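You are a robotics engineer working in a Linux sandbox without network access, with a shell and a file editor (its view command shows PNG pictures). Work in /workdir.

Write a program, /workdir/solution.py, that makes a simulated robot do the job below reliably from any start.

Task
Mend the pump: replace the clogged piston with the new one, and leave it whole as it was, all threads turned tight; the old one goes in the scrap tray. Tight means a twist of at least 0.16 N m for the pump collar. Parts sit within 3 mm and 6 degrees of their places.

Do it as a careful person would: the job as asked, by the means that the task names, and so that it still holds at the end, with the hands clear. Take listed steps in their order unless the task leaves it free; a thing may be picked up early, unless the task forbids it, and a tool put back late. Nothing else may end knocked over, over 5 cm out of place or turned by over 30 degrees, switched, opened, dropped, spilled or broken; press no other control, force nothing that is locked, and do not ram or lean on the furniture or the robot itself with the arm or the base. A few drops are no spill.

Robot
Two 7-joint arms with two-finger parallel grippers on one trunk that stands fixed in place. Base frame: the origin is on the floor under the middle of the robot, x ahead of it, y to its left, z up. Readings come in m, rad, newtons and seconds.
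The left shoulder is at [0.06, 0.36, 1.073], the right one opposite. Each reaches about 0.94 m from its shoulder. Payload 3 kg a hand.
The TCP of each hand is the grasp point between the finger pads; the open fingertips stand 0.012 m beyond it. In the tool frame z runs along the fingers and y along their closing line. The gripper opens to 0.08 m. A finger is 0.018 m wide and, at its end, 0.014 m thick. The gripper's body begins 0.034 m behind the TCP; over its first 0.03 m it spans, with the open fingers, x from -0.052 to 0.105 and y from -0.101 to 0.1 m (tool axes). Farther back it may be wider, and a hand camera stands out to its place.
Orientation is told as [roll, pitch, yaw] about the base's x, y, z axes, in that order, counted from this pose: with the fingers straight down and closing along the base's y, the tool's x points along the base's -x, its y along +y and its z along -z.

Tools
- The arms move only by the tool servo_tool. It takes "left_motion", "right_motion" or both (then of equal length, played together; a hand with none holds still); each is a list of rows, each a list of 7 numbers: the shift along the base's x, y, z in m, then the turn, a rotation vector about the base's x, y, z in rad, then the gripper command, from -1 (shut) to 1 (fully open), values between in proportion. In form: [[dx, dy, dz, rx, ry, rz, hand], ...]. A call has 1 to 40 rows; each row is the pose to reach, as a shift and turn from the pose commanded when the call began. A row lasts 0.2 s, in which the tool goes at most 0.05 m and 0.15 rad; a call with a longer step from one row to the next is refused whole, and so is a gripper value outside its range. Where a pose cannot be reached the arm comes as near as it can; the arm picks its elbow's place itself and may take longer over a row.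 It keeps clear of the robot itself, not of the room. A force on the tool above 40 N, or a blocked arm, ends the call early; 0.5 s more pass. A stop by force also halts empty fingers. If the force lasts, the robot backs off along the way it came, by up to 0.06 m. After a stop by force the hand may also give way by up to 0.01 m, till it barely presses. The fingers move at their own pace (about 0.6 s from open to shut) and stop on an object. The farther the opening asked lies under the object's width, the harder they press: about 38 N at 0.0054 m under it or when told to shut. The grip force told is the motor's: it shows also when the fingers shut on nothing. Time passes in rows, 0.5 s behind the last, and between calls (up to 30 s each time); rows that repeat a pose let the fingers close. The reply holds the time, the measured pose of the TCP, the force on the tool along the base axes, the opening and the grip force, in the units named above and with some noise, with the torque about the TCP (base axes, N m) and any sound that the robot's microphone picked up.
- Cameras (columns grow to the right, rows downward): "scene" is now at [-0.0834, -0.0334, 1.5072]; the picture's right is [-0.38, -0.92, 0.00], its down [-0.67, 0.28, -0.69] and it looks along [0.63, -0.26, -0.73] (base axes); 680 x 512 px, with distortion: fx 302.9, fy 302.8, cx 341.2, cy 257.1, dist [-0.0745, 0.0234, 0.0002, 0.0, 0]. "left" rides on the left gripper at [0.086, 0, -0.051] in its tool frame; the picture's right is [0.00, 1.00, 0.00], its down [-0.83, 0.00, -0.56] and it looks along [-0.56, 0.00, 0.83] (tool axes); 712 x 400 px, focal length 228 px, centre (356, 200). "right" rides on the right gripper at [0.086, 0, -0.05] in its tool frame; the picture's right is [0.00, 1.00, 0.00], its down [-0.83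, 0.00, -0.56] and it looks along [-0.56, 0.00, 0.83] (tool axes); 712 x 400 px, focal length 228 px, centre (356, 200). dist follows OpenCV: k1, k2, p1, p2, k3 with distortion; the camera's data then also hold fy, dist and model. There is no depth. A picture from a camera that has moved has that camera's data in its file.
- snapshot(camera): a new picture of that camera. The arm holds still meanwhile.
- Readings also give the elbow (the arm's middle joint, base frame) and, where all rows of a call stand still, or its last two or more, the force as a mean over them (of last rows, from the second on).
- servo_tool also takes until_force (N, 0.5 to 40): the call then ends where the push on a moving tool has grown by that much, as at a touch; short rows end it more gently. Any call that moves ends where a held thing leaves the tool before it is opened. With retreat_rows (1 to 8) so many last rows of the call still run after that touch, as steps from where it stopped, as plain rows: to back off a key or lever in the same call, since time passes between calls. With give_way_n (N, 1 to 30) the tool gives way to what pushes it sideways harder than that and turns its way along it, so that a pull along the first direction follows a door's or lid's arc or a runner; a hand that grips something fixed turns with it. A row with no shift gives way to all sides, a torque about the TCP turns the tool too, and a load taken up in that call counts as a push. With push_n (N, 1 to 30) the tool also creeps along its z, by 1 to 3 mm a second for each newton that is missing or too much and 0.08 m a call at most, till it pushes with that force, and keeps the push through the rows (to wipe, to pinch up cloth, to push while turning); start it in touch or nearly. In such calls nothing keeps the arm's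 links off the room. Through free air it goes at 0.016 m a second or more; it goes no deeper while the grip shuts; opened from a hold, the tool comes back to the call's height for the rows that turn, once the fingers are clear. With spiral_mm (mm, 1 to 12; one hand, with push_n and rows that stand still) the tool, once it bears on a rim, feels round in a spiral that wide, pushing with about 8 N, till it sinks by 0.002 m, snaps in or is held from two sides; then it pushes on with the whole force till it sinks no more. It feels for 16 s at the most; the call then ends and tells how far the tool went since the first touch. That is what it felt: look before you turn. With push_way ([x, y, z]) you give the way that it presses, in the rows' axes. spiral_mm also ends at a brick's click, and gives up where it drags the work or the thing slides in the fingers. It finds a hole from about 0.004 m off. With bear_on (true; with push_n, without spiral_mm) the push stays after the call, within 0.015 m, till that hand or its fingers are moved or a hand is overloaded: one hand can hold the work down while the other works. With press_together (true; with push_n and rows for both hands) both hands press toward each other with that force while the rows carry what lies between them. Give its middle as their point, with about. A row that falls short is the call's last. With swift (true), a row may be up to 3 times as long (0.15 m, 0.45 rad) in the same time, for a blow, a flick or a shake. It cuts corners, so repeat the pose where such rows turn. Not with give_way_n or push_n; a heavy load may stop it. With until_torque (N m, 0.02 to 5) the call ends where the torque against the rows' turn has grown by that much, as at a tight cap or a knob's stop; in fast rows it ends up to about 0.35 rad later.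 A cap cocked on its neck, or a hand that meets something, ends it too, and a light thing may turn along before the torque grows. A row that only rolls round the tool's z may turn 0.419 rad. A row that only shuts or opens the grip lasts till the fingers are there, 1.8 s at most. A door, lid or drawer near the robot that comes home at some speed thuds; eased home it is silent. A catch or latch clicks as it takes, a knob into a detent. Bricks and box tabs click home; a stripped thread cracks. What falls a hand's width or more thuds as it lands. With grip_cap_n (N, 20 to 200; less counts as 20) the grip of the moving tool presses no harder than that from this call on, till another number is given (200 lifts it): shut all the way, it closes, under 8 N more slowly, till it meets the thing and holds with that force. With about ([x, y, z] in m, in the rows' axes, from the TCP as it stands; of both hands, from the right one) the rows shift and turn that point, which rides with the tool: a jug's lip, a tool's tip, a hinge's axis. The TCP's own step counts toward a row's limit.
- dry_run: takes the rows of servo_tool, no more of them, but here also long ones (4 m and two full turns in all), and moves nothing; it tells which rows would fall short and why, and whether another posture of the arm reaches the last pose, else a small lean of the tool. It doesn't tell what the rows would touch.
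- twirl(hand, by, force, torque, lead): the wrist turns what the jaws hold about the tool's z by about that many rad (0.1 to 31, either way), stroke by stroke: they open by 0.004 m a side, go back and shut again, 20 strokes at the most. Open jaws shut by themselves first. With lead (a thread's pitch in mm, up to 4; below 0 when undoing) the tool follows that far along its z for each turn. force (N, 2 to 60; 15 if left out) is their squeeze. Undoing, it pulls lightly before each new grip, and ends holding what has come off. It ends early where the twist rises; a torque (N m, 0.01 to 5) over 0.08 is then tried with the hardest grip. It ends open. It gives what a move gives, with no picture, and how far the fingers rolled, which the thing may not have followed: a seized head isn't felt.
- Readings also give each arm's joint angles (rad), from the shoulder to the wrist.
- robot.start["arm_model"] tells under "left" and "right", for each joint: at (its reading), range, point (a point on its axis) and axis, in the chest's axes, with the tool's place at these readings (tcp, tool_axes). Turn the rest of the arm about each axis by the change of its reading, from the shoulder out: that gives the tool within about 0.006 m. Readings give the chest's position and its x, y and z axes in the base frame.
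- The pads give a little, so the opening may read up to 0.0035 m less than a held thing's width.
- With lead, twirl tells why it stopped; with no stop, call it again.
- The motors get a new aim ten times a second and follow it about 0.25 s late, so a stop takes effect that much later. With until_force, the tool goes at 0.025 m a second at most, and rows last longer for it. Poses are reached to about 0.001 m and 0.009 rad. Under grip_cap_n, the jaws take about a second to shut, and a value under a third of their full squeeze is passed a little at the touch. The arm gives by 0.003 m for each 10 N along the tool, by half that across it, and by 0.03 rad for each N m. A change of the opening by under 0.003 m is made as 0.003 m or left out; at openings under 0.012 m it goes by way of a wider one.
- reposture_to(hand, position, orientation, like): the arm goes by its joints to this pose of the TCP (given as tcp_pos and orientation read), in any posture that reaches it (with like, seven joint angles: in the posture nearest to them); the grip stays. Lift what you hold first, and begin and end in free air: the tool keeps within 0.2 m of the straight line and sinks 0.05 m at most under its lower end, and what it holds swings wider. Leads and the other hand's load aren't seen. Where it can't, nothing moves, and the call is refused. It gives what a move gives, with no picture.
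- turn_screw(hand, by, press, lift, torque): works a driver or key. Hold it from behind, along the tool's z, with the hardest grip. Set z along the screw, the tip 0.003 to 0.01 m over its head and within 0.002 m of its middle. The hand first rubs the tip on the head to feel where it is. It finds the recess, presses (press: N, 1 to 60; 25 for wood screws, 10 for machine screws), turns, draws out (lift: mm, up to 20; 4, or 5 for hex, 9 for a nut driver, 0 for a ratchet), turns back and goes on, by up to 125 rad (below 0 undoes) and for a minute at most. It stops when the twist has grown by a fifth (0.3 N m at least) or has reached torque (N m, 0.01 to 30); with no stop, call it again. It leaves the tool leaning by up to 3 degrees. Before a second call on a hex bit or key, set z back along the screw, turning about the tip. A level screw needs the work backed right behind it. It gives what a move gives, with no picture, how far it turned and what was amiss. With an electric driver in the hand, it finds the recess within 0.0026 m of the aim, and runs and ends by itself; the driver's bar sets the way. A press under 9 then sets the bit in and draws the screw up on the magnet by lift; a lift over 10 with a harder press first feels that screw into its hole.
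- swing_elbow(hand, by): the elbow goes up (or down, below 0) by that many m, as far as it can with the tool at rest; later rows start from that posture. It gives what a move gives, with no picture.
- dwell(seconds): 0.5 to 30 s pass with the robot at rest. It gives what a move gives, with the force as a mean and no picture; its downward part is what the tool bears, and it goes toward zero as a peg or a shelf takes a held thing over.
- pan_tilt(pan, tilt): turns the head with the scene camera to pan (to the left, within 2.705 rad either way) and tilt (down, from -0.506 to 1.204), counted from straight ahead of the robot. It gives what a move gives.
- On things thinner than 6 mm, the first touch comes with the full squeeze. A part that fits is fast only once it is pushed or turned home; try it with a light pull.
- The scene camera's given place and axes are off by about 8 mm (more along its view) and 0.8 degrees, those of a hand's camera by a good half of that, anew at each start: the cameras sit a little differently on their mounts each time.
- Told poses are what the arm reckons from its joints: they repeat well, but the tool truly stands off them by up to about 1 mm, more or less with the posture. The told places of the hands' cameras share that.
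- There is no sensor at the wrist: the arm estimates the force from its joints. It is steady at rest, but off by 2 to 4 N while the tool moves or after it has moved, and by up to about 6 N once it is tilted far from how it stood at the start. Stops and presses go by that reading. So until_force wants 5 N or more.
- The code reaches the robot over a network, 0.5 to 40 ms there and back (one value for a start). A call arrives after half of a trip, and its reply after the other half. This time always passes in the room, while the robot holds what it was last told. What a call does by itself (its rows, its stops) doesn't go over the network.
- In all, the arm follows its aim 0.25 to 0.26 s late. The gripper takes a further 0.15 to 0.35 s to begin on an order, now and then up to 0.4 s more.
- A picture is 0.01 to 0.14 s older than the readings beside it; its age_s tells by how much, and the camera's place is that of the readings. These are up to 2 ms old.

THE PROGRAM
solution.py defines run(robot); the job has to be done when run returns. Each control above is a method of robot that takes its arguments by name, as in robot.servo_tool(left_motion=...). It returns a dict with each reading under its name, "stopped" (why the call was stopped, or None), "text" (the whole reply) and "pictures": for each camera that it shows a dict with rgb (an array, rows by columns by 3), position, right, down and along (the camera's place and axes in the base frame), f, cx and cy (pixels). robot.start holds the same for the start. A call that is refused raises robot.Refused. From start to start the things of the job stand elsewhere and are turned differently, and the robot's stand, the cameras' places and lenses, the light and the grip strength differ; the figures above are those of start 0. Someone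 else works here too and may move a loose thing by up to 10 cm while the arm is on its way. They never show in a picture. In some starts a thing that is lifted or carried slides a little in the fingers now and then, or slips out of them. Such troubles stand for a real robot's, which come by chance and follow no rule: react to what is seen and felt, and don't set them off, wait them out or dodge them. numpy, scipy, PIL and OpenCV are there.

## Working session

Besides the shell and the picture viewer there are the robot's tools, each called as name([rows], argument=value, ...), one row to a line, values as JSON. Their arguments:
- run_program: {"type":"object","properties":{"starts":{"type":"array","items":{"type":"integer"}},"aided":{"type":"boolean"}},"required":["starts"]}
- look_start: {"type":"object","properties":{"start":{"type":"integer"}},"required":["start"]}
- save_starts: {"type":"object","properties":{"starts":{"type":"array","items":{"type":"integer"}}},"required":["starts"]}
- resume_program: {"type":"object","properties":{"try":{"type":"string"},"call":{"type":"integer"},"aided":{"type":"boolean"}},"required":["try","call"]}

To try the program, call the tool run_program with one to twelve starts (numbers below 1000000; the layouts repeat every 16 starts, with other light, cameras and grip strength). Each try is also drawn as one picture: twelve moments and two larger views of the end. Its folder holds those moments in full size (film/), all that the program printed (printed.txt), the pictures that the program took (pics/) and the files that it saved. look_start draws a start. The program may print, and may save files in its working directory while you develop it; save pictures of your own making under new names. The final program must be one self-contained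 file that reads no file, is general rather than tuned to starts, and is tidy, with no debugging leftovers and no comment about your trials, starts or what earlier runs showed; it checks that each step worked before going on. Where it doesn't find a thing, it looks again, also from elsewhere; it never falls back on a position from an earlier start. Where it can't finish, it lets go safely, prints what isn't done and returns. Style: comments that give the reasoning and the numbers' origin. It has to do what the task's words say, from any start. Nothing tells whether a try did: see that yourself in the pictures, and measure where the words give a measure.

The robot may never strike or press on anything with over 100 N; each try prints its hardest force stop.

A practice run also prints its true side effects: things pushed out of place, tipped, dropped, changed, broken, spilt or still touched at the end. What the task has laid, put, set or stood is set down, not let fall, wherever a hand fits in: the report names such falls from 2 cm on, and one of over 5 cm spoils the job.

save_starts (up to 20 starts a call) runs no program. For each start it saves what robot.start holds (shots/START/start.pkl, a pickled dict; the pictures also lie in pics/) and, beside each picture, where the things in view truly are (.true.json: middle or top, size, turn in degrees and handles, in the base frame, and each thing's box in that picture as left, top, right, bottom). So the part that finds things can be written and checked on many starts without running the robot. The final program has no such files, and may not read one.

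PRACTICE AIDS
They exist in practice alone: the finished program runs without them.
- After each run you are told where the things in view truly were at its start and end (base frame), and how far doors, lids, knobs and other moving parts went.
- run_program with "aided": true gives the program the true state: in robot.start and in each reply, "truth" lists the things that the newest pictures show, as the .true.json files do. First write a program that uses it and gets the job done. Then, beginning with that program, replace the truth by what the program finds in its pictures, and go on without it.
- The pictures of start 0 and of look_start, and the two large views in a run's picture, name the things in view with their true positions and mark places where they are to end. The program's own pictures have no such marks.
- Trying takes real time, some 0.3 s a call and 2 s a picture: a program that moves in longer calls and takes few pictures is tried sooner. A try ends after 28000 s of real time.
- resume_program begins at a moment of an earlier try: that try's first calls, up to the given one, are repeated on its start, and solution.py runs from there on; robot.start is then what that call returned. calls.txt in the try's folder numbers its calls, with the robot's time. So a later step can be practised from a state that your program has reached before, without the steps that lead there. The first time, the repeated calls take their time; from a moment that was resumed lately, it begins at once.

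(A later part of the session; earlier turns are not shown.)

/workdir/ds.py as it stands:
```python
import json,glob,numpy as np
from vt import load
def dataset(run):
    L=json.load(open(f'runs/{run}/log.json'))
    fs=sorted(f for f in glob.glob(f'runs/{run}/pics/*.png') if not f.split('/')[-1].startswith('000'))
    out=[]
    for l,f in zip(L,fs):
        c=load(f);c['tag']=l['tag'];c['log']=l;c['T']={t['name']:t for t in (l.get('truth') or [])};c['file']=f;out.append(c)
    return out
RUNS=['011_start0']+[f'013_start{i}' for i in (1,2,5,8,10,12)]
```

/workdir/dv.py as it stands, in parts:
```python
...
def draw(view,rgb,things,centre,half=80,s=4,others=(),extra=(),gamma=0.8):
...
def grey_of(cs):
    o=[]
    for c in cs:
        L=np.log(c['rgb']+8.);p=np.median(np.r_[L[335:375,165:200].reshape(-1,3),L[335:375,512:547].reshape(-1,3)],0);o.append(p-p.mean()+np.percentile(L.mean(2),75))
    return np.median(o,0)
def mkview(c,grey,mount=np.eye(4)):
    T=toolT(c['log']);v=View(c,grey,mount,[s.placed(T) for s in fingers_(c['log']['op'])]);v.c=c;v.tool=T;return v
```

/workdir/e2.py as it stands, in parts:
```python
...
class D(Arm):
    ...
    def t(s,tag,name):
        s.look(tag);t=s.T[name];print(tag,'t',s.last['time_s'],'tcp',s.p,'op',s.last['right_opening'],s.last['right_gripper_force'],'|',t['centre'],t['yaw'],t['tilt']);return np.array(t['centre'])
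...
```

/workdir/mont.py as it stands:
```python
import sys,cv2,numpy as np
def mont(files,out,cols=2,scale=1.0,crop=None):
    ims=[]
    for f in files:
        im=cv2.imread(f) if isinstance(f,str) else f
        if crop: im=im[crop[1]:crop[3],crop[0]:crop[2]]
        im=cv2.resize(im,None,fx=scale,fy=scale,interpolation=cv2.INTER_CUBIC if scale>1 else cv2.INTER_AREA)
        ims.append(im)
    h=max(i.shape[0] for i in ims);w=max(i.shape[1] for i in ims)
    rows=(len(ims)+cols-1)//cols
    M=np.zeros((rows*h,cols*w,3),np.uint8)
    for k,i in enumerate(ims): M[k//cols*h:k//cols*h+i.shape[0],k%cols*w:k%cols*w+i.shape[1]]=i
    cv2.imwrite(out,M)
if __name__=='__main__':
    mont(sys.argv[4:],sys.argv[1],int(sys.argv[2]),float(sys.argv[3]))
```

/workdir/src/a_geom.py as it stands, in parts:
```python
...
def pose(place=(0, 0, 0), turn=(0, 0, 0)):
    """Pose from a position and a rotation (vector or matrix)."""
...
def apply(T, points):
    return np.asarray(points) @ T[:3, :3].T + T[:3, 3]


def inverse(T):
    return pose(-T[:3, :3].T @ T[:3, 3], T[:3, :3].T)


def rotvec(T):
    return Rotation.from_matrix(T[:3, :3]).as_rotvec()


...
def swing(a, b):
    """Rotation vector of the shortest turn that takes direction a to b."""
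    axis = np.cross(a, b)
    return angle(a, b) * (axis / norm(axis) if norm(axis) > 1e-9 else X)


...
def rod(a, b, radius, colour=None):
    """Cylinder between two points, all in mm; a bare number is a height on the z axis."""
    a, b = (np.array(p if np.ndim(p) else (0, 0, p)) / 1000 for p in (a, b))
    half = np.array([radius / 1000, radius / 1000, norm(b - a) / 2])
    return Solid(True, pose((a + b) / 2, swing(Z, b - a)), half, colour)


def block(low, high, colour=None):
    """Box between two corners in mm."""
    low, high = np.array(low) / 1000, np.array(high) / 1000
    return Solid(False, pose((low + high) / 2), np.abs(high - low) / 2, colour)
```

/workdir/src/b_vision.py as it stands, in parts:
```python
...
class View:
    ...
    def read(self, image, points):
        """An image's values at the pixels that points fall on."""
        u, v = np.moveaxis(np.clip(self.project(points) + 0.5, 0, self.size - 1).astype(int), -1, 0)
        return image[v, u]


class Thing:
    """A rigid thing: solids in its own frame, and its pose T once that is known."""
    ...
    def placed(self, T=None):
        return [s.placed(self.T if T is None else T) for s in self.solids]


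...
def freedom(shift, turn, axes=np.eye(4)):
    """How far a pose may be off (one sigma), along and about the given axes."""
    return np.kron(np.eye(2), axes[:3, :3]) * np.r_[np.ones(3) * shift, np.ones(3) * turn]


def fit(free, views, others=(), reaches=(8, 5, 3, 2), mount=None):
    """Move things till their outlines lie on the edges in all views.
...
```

View /workdir/v/a.png

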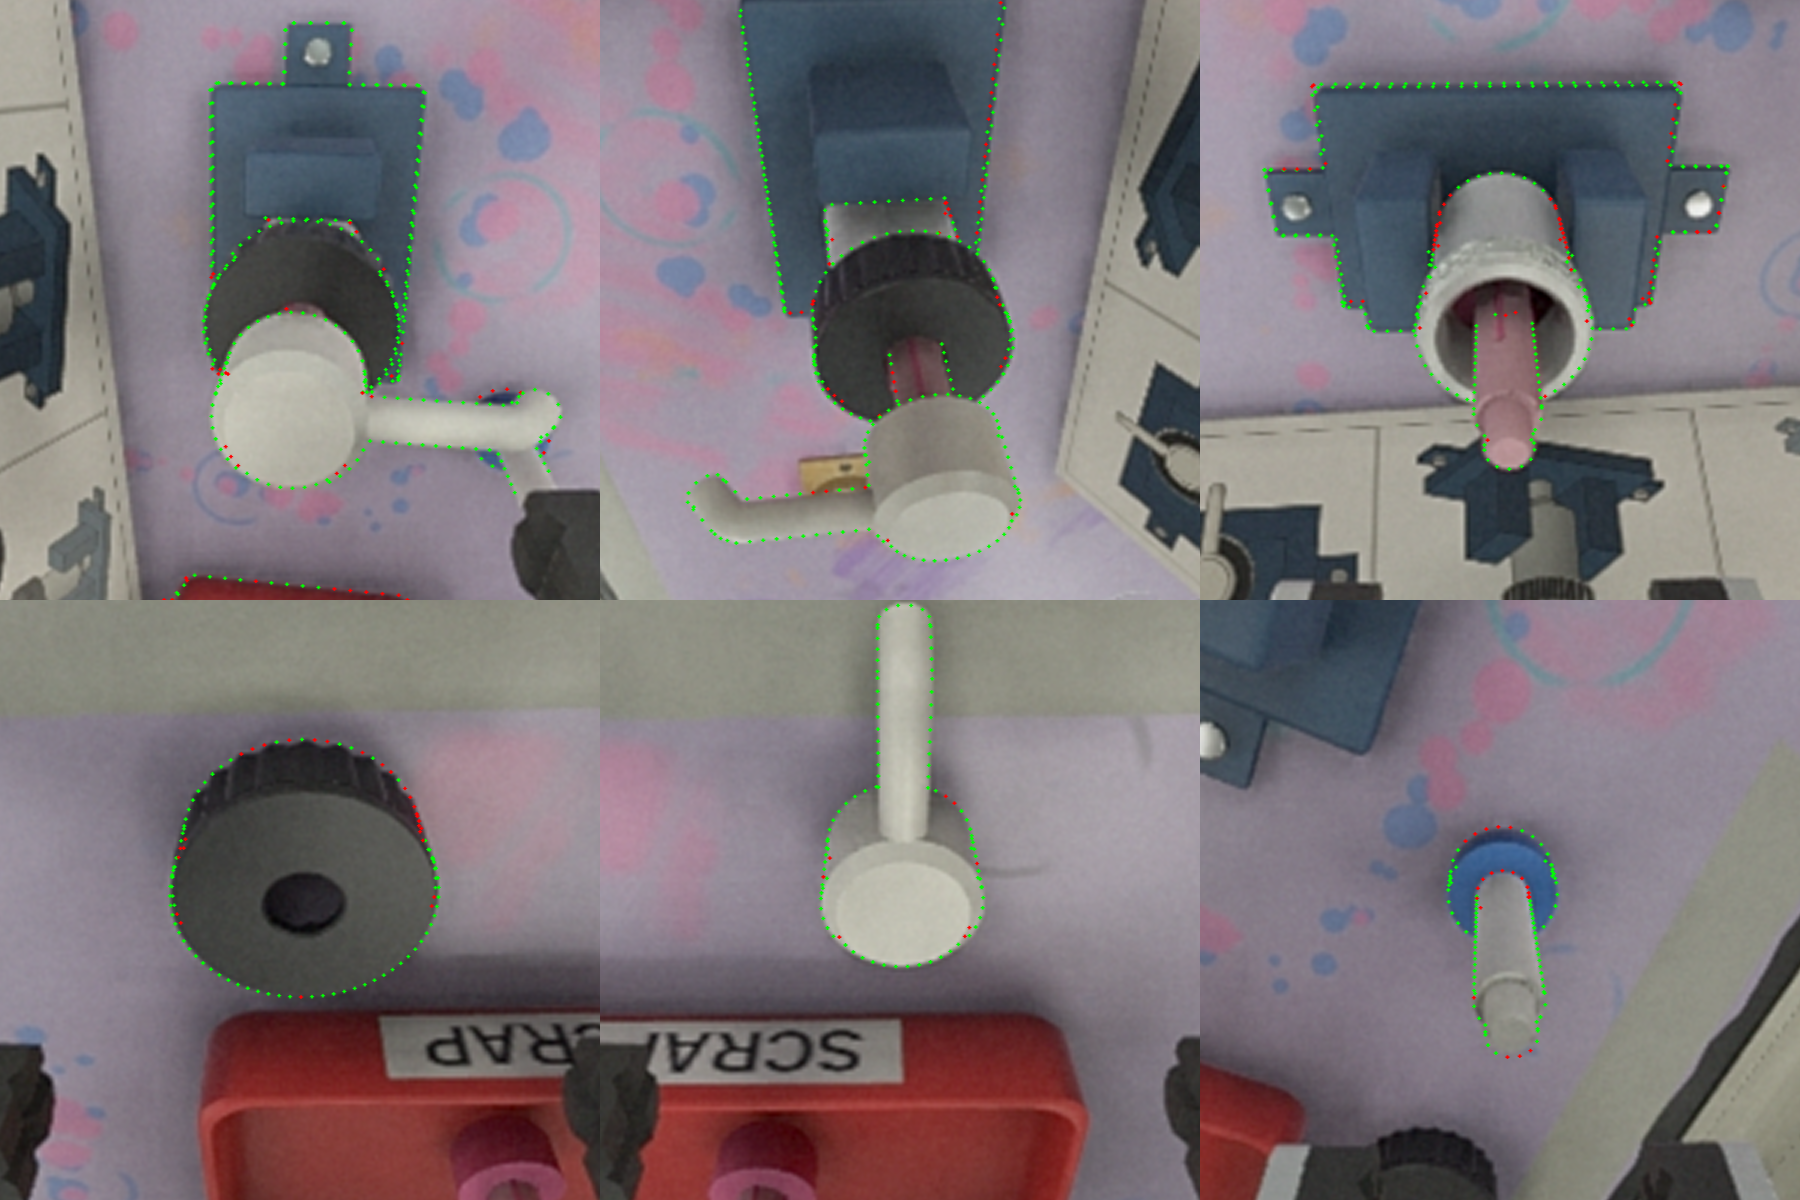

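```bash
cd /workdir; cat >> dv.py <<'E'
def piston(f,r,fh=15): return [rod(0,fh,15.1,f),rod(fh,73,7.1,r),rod(73,85,4.9,r)]
HEAD=[rod(0,20.8,16.1,'white'),rod(20.8,24,13.6,'white'),rod((10,0,17),(47,0,17),4.5,'white'),rod((46,0,17),(52.2,0,8),4.5,'white')]
COLLAR=[rod(0,17,26.3,'dark'),rod(17,20,26.7,'dark')]
HOLD=[block((-60.7,-40.5,0),(60.7,40.5,6),'navy'),block((-82.6,-12.3,0),(82.6,12.3,1.5),'navy'),block((21,-20.3,6),(41.6,20.3,59.5),'navy'),block((-41.6,-20.3,6),(-21,20.3,59.5),'navy'),rod(32,87,20.4,'white'),rod(87,97.5,22.2,'white')]
TRAY=[block((-85,-58,0),(85,58,28),'red')]
def calib(r):
    D=dataset(r);T0={}
    for c in D[:8]: T0.update(c['T'])
    g=grey_of(D[1:8]);V=[mkview(c,g) for c in D[1:8]]
    C=np.array(T0['pump collar']['centre']);C[2]=0.74;P=pose(C,Z*np.radians(T0['pump collar']['yaw']))
    pump=Thing('pump',HOLD+[s.placed(pose((0,0,0.0835))) for s in COLLAR]+[s.placed(pose((0,0,0.132),-Z*np.pi/2)) for s in HEAD]+[rod(104,132,7,'maroon')],P)
    q=fit({pump:freedom((.01,.01,.0002),(0,0,.05))},V,reaches=(16,12,8,5,3,2,2),mount=freedom(.006,.008))
    M=inverse(V[0].told)@V[0].T
    return D,g,M,pump,C,q
E
cat > t6.py <<'E'
exec(open('dv.py').read())
rng=np.random.default_rng(0);ims=[]
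for r in RUNS:
    D,g,M,pump,C,q=calib(r);off=pump.T[:3,3]-C;print(r,q,off*1000,M[:3,3]*1000,rotvec(M)*1000)
    G={c['tag']:c for c in D};hold=Thing('hold',HOLD,pump.T)
    for tag,nm,sol,mid in (('head_up','pump head',HEAD,(.02,0,.012)),('head_hover','pump head',HEAD,(.02,0,.012)),('collar_over','pump collar',COLLAR,(0,0,.01)),('collar_hover','pump collar',COLLAR,(0,0,.01)),('old_up','clogged piston',piston('pink','maroon'),(0,0,.0425)),('new_up','new piston',piston('blue','white'),(0,0,.0425)),('new_hover','new piston',piston('blue','white'),(0,0,.0425))):
        c=G[tag];t=c['T'][nm]
        if c['log']['op']<0.005: continue
        v=mkview(c,g,M);T=pose(np.array(t['centre'])+off,Z*(np.radians(t['yaw'])-np.pi/2))@pose(-np.array(mid))
        o=[]
        for k in range(3):
            d=rng.normal(size=6)*(k>0);th=Thing(nm,sol,v.tool@pose(d[:3]*[.002,0,.002],d[3:]*[0,.08,0])@inverse(v.tool)@T)
            # pivot about the grip
            off_=inverse(th.T)@v.tool;th=Thing(nm,[s.placed(inverse(off_)) for s in sol],v.tool.copy())
            qq=fit({th:freedom((.004,.001,.004),(.02,.15,.02),v.tool)},[v],reaches=(16,10,6,4,2,2))
            F=th.T@inverse(off_);o.append(np.r_[v.tool[:3,:3].T@(F[:3,3]-T[:3,3])*1000,np.degrees(v.tool[:3,:3].T@swing(Z,F[:3,2]))[:2],qq])
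        print('  ',tag.ljust(13),t['tilt'],*[np.round(x,1) for x in o])
        if r=='013_start5' and len(ims)<6: ims.append(draw(v,c['rgb'],[th],(356,260),(100,130),2.5))
mont(ims,'v/a.png',3)
E
python3 t6.py
```

```text
011_start0 [np.float64(0.8293612964728313)] [ 0.07 -0.96  0.09] [2.01 0.76 6.76] [ 2.58  4.82 -8.4 ]
   head_up       0 [ 0.2  0.7 -0.6 -0.3  0.5  0.6] [ 0.2  0.7 -0.6 -0.3  0.6  0.6] [ 0.1  0.7 -0.6 -0.4  0.5  0.6]
   head_hover    0 [ 0.7  0.1  0.1 -0.1  0.4  0.7] [ 0.7  0.1  0.1 -0.1  0.4  0.7] [ 0.7  0.1  0.1 -0.2  0.4  0.7]
   collar_over   0 [-0.4 -0.2  0.9  0.   0.2  0.8] [-0.4 -0.2  0.8  0.1  0.3  0.8] [-0.4 -0.2  0.8  0.   0.2  0.8]
   collar_hover  0 [-0.7 -0.1  0.2 -0.2 -0.1  0.8] [-0.7 -0.1  0.3 -0.2 -0.2  0.8] [-0.7 -0.1  0.2 -0.2 -0.1  0.8]
   old_up        0 [-0.5  0.1 -1.2  0.  -1.7  0.9] [-0.5  0.1 -1.3  0.  -1.9  0.9] [-0.5  0.1 -1.1  0.  -1.5  0.9]
   new_up        0 [-0.4 -0.1 -2.2  0.5 -3.9  0.7] [ 1.6  0.  -4.1 -0.   1.2  0.7] [-1.1 -0.3 -1.4  1.  -6.8  0.6]
   new_hover     1 [-0.3  0.2 -0.3 -0.3 -0.   0.8] [-2.2  0.2  1.6 -0.2 -3.2  0.7] [-0.3  0.2 -0.3 -0.3 -0.2  0.8]
013_start1 [np.float64(0.8625992063492064)] [ 0.39 -2.08  0.23] [-3.92  0.73 -4.26] [-1.13  8.8   7.54]
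   head_up       0 [-0.7 -0.4 -0.2 -0.2 -0.2  0.6] [-0.7 -0.4 -0.2 -0.2 -0.1  0.6] [-0.8 -0.4 -0.1 -0.2 -0.2  0.6]
   head_hover    1 [-0.  -0.3 -0.5  0.1  0.4  0.7] [-0.4 -0.3 -3.3 -0.2 -2.4  0.6] [-0.4 -0.3 -3.3 -0.2 -2.3  0.6]
   collar_over   0 [ 0.2 -0.2  0.7 -0.3  0.5  1. ] [ 0.2 -0.2  0.7 -0.3  0.6  1. ] [ 0.2 -0.2  0.7 -0.3  0.6  1. ]
   collar_hover  0 [-0.4  0.1  0.3  0.   0.9  0.8] [-0.5  0.1  0.4  0.   0.7  0.9] [-0.4  0.1  0.3  0.   0.9  0.8]
   old_up        0 [-2.1  0.5  0.7 -0.2 -5.   0.8] [-1.5  0.5  0.  -0.1 -4.1  0.8] [-1.6  0.5  0.2 -0.2 -3.9  0.8]
   new_up        0 [ 0.5 -0.5 -1.2 -0.   0.2  0.7] [ 0.5 -0.5 -1.1  0.   0.4  0.7] [ 0.5 -0.5 -1.1  0.   0.4  0.7]
   new_hover     0 [-2.3 -0.4  0.8 -0.4 -5.1  0.7] [-2.2 -0.4  0.8 -0.4 -5.2  0.7] [-0.5 -0.5 -0.7 -0.3 -0.6  0.7]
013_start2 [np.float64(0.8517985611510791)] [ 2.32 -0.08  0.13] [-0.64 -2.    5.14] [ 4.96  6.3  -2.22]
   head_up       0 [0.6 0.1 0.4 0.5 0.1 0.6] [0.6 0.1 0.4 0.5 0.1 0.6] [0.6 0.1 0.4 0.5 0.1 0.6]
   head_hover    1 [ 1.2 -0.1 -0.1  0.2 -0.   0.6] [ 1.3 -0.1 -0.2  0.2 -0.   0.6] [ 1.3 -0.1 -0.2  0.2 -0.   0.6]
   collar_over   1 [ 1.5  0.5 -0.1 -0.3  1.   0.9] [ 1.4  0.5 -0.1 -0.3  1.   0.9] [ 1.5  0.5 -0.1 -0.3  1.1  0.9]
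   collar_hover  1 [ 0.7  0.   0.9  0.3 -0.3  0.8] [ 0.7  0.   0.9  0.3 -0.4  0.8] [ 0.6  0.   0.9  0.3 -0.4  0.8]
   old_up        0 [-0.3 -0.2 -0.7  0.3 -1.3  0.9] [-0.3 -0.2 -0.7  0.2 -1.3  0.9] [-0.3 -0.2 -0.7  0.2 -1.4  0.9]
   new_up        0 [-0.6  0.3 -1.6 -0.  -1.4  0.7] [ 0.7  0.3 -2.4 -0.   0.5  0.7] [ 0.5  0.3 -2.3 -0.   0.4  0.6]
   new_hover     0 [-1.2  0.4 -1.1 -0.1 -1.7  0.7] [-1.2  0.4 -1.1 -0.1 -1.7  0.7] [-0.8  0.4 -1.4 -0.1 -0.9  0.7]
013_start5 [np.float64(0.8263588263588264)] [-0.56 -0.94  0.05] [-1.64  0.84  6.66] [ 1.65  6.1  -0.27]
   head_up       0 [ 0.5 -0.5 -0.7  0.1  0.6  0.5] [ 0.5 -0.4 -0.7  0.1  0.6  0.5] [ 0.6 -0.5 -0.7  0.1  0.6  0.5]
   head_hover    0 [ 1.9  0.4 -2.2  0.4 -4.4  0.3] [-0.2 -0.1 -0.7 -0.2  0.6  0.3] [ 1.8  0.4 -2.7  0.4 -5.2  0.3]
   collar_over   1 [-0.3 -0.3  0.7 -0.   0.7  0.8] [-0.4 -0.3  0.7 -0.   0.6  0.8] [-0.4 -0.3  0.7  0.   0.6  0.8]
   collar_hover  0 [-0.6  0.1  0.5  0.   0.3  0.7] [-0.6  0.1  0.5  0.   0.3  0.7] [-0.6  0.1  0.5  0.   0.4  0.7]
   new_up        1 [-1.  -0.3 -0.7 -0.6 -2.1  0.8] [-1.2 -0.3 -0.5 -0.6 -2.4  0.8] [-1.4 -0.3 -0.3 -0.6 -2.9  0.8]
   new_hover     10 [-5.9 -0.1 -3.1 -0.  -6.7  0.6] [-5.8 -0.1 -3.2 -0.  -6.9  0.6] [-6.7  0.  -3.  -0.4 -9.2  0.7]
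013_start8 [np.float64(0.8541176470588235)] [1.27 0.11 0.12] [ 0.55  0.87 12.04] [ 7.55 -0.88 -2.24]
   head_up       0 [-0.1  0.1  0.6 -0.1  0.5  0.7] [-0.1  0.1  0.6 -0.1  0.5  0.7] [-0.1  0.1  0.6 -0.1  0.5  0.7]
   head_hover    0 [ 0.6 -0.  -0.3 -0.1 -0.1  0.6] [ 0.6 -0.  -0.3 -0.1 -0.1  0.6] [ 0.6 -0.  -0.4 -0.1 -0.1  0.6]
   collar_over   0 [ 0.4 -0.3 -0.1 -0.1 -0.2  0.9] [ 0.4 -0.3 -0.1 -0.1 -0.2  0.9] [ 0.5 -0.3 -0.2 -0.1 -0.1  0.9]
   collar_hover  0 [-0.  -0.4  0.9 -0.3 -0.4  0.8] [-0.  -0.4  0.9 -0.3 -0.4  0.8] [ 0.  -0.4  0.9 -0.3 -0.4  0.8]
   old_up        0 [-0.5  0.3 -0.6 -0.3 -1.   0.8] [-0.6  0.2 -0.4 -0.3 -0.7  0.8] [-0.5  0.3 -0.7 -0.3 -1.2  0.8]
   new_up        0 [-1.  -0.3 -0.6 -0.3 -1.1  0.7] [-1.  -0.3 -0.6 -0.4 -1.1  0.7] [-0.8 -0.3 -0.7 -0.3 -0.7  0.7]
   new_hover     0 [-0.8  0.3 -0.4 -0.5 -0.9  0.8] [-0.8  0.3 -0.3 -0.5 -0.7  0.7] [-0.8  0.3 -0.5 -0.5 -0.8  0.8]
013_start10 [np.float64(0.791828793774319)] [ 0.87 -0.7   0.15] [ 0.53 -0.77  0.49] [4.77 4.85 4.29]
   head_up       0 [ 1.4 -0.1 -0.   0.2  0.9  0.6] [ 1.4 -0.1 -0.   0.2  0.9  0.6] [ 1.4 -0.1 -0.   0.2  0.9  0.6]
   head_hover    0 [ 1.4  0.6 -1.3 -0.1 -0.   0.6] [ 1.4  0.6 -1.3 -0.1 -0.   0.6] [ 1.4  0.6 -1.3 -0.1 -0.   0.6]
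   collar_over   0 [ 0.5 -0.1  0.1 -0.4  0.5  0.9] [ 0.5 -0.1  0.1 -0.3  0.5  0.9] [ 0.4 -0.1  0.1 -0.3  0.4  0.9]
   collar_hover  1 [-0.2  0.2  0.3 -0.2  0.6  0.8] [-0.2  0.2  0.3 -0.1  0.7  0.8] [-0.2  0.2  0.3 -0.1  0.7  0.8]
   old_up        0 [-1.7  0.1 -0.5  0.3 -5.3  0.7] [-1.6  0.1 -0.6  0.3 -4.7  0.8] [-1.7  0.1 -0.5  0.3 -5.1  0.7]
   new_up        0 [-2.8  0.4 -0.4 -0.2 -5.6  0.7] [-2.8  0.4 -0.4 -0.2 -5.6  0.7] [-2.9  0.4 -0.2 -0.1 -5.5  0.7]
   new_hover     0 [-0.4 -0.3 -1.   0.3  0.1  0.6] [-2.  -0.3  0.3  0.3 -3.8  0.6] [-0.4 -0.3 -1.1  0.3 -0.   0.6]
013_start12 [np.float64(0.8670694864048338)] [-0.79 -0.88  0.15] [ -3.53   7.13 -13.42] [-0.38  0.46 -0.75]
   head_up       0 [ 1.5 -0.  -1.1 -0.5  1.8  0.6] [ 1.6 -0.  -1.1 -0.4  1.8  0.6] [ 1.6 -0.  -1.1 -0.4  1.9  0.6]
   head_hover    1 [ 1.2 -0.3  0.1 -0.6  2.1  0.6] [ 1.2 -0.3  0.1 -0.6  2.1  0.6] [ 1.  -0.4  0.2 -0.6  1.9  0.7]
   collar_over   0 [-0.1  0.5  0.  -0.1  0.6  0.9] [-0.1  0.5  0.  -0.1  0.6  0.9] [ 0.   0.5 -0.1 -0.   0.7  0.9]
   collar_hover  0 [ 0.2 -0.4 -0.2  0.   0.7  0.9] [ 0.2 -0.4 -0.2  0.   0.8  0.9] [ 0.1 -0.4 -0.2  0.   0.7  0.9]
   old_up        0 [-1.7  0.2 -1.  -0.2 -3.4  0.8] [-1.9  0.2 -0.6 -0.2 -2.9  0.8] [-1.8  0.2 -0.9 -0.2 -3.2  0.8]
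```

View /workdir/v/a.png

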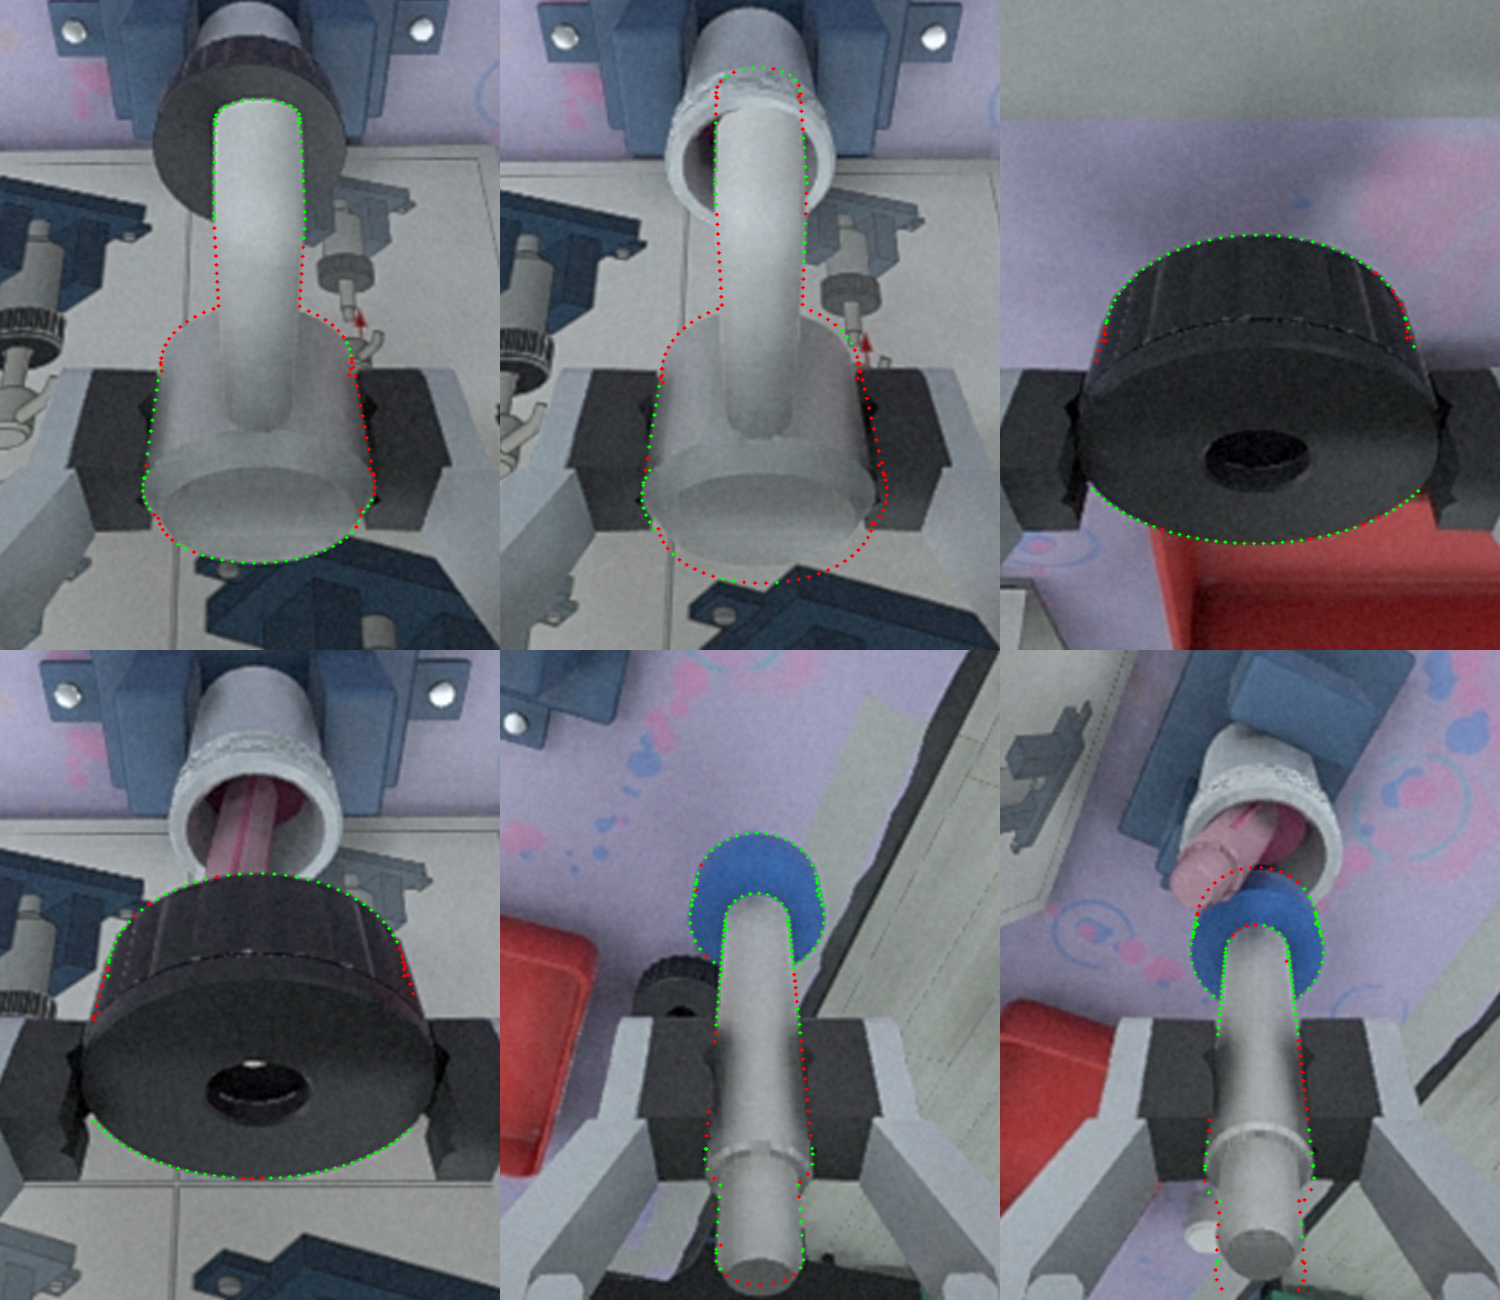

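```bash
cd /workdir; cat > t7.py <<'E'
exec(open('dv.py').read())
ims=[]
for r in ('011_start0','013_start1','013_start8','013_start10'):
    D,g,M,pump,C,q=calib(r);off=pump.T[:3,3]-C
    G={c['tag']:c for c in D}
    for tag,nm,sol in (('old_up','clogged piston',piston('pink','maroon')),('new_up','new piston',piston('blue','white'))):
        c=G[tag];t=c['T'][nm];v=mkview(c,g,M);T=pose(np.array(t['centre'])+off-Z*.0425)
        th=Thing(nm,sol,T);fit({th:freedom((.001,.001,.001),(.01,.003,.02),v.tool)},[v])
        ims.append(draw(v,c['rgb'],[],(356,290),(45,110),4.4,gamma=0.6,extra=th.placed()))
        if r=='013_start1':
            L=v.logs-g;f=np.stack([L[...,0]-L[...,1],L[...,2]-L[...,1],L.mean(2)],-1)
            print(tag,[np.round(v.read(f,apply(th.T,Z*z)),2).tolist() for z in (0.002,.008,.03,.05,.07,.08,.085)])
mont(ims,'v/a.png',4)
E
python3 t7.py
```

```text
old_up [[0.81, 0.39, -0.5], [0.58, 0.22, -0.63], [0.54, 0.21, -0.49], [0.32, 0.1, -0.41], [0.37, 0.09, -0.79], [0.3, 0.08, -0.47], [0.21, 0.08, -1.4]]
new_up [[-0.43, 0.48, -0.77], [0.0, 0.04, -0.31], [0.02, 0.02, -0.07], [0.02, 0.01, -0.09], [0.01, -0.01, -0.16], [0.01, -0.02, -0.09], [0.0, -0.03, -0.97]]
```

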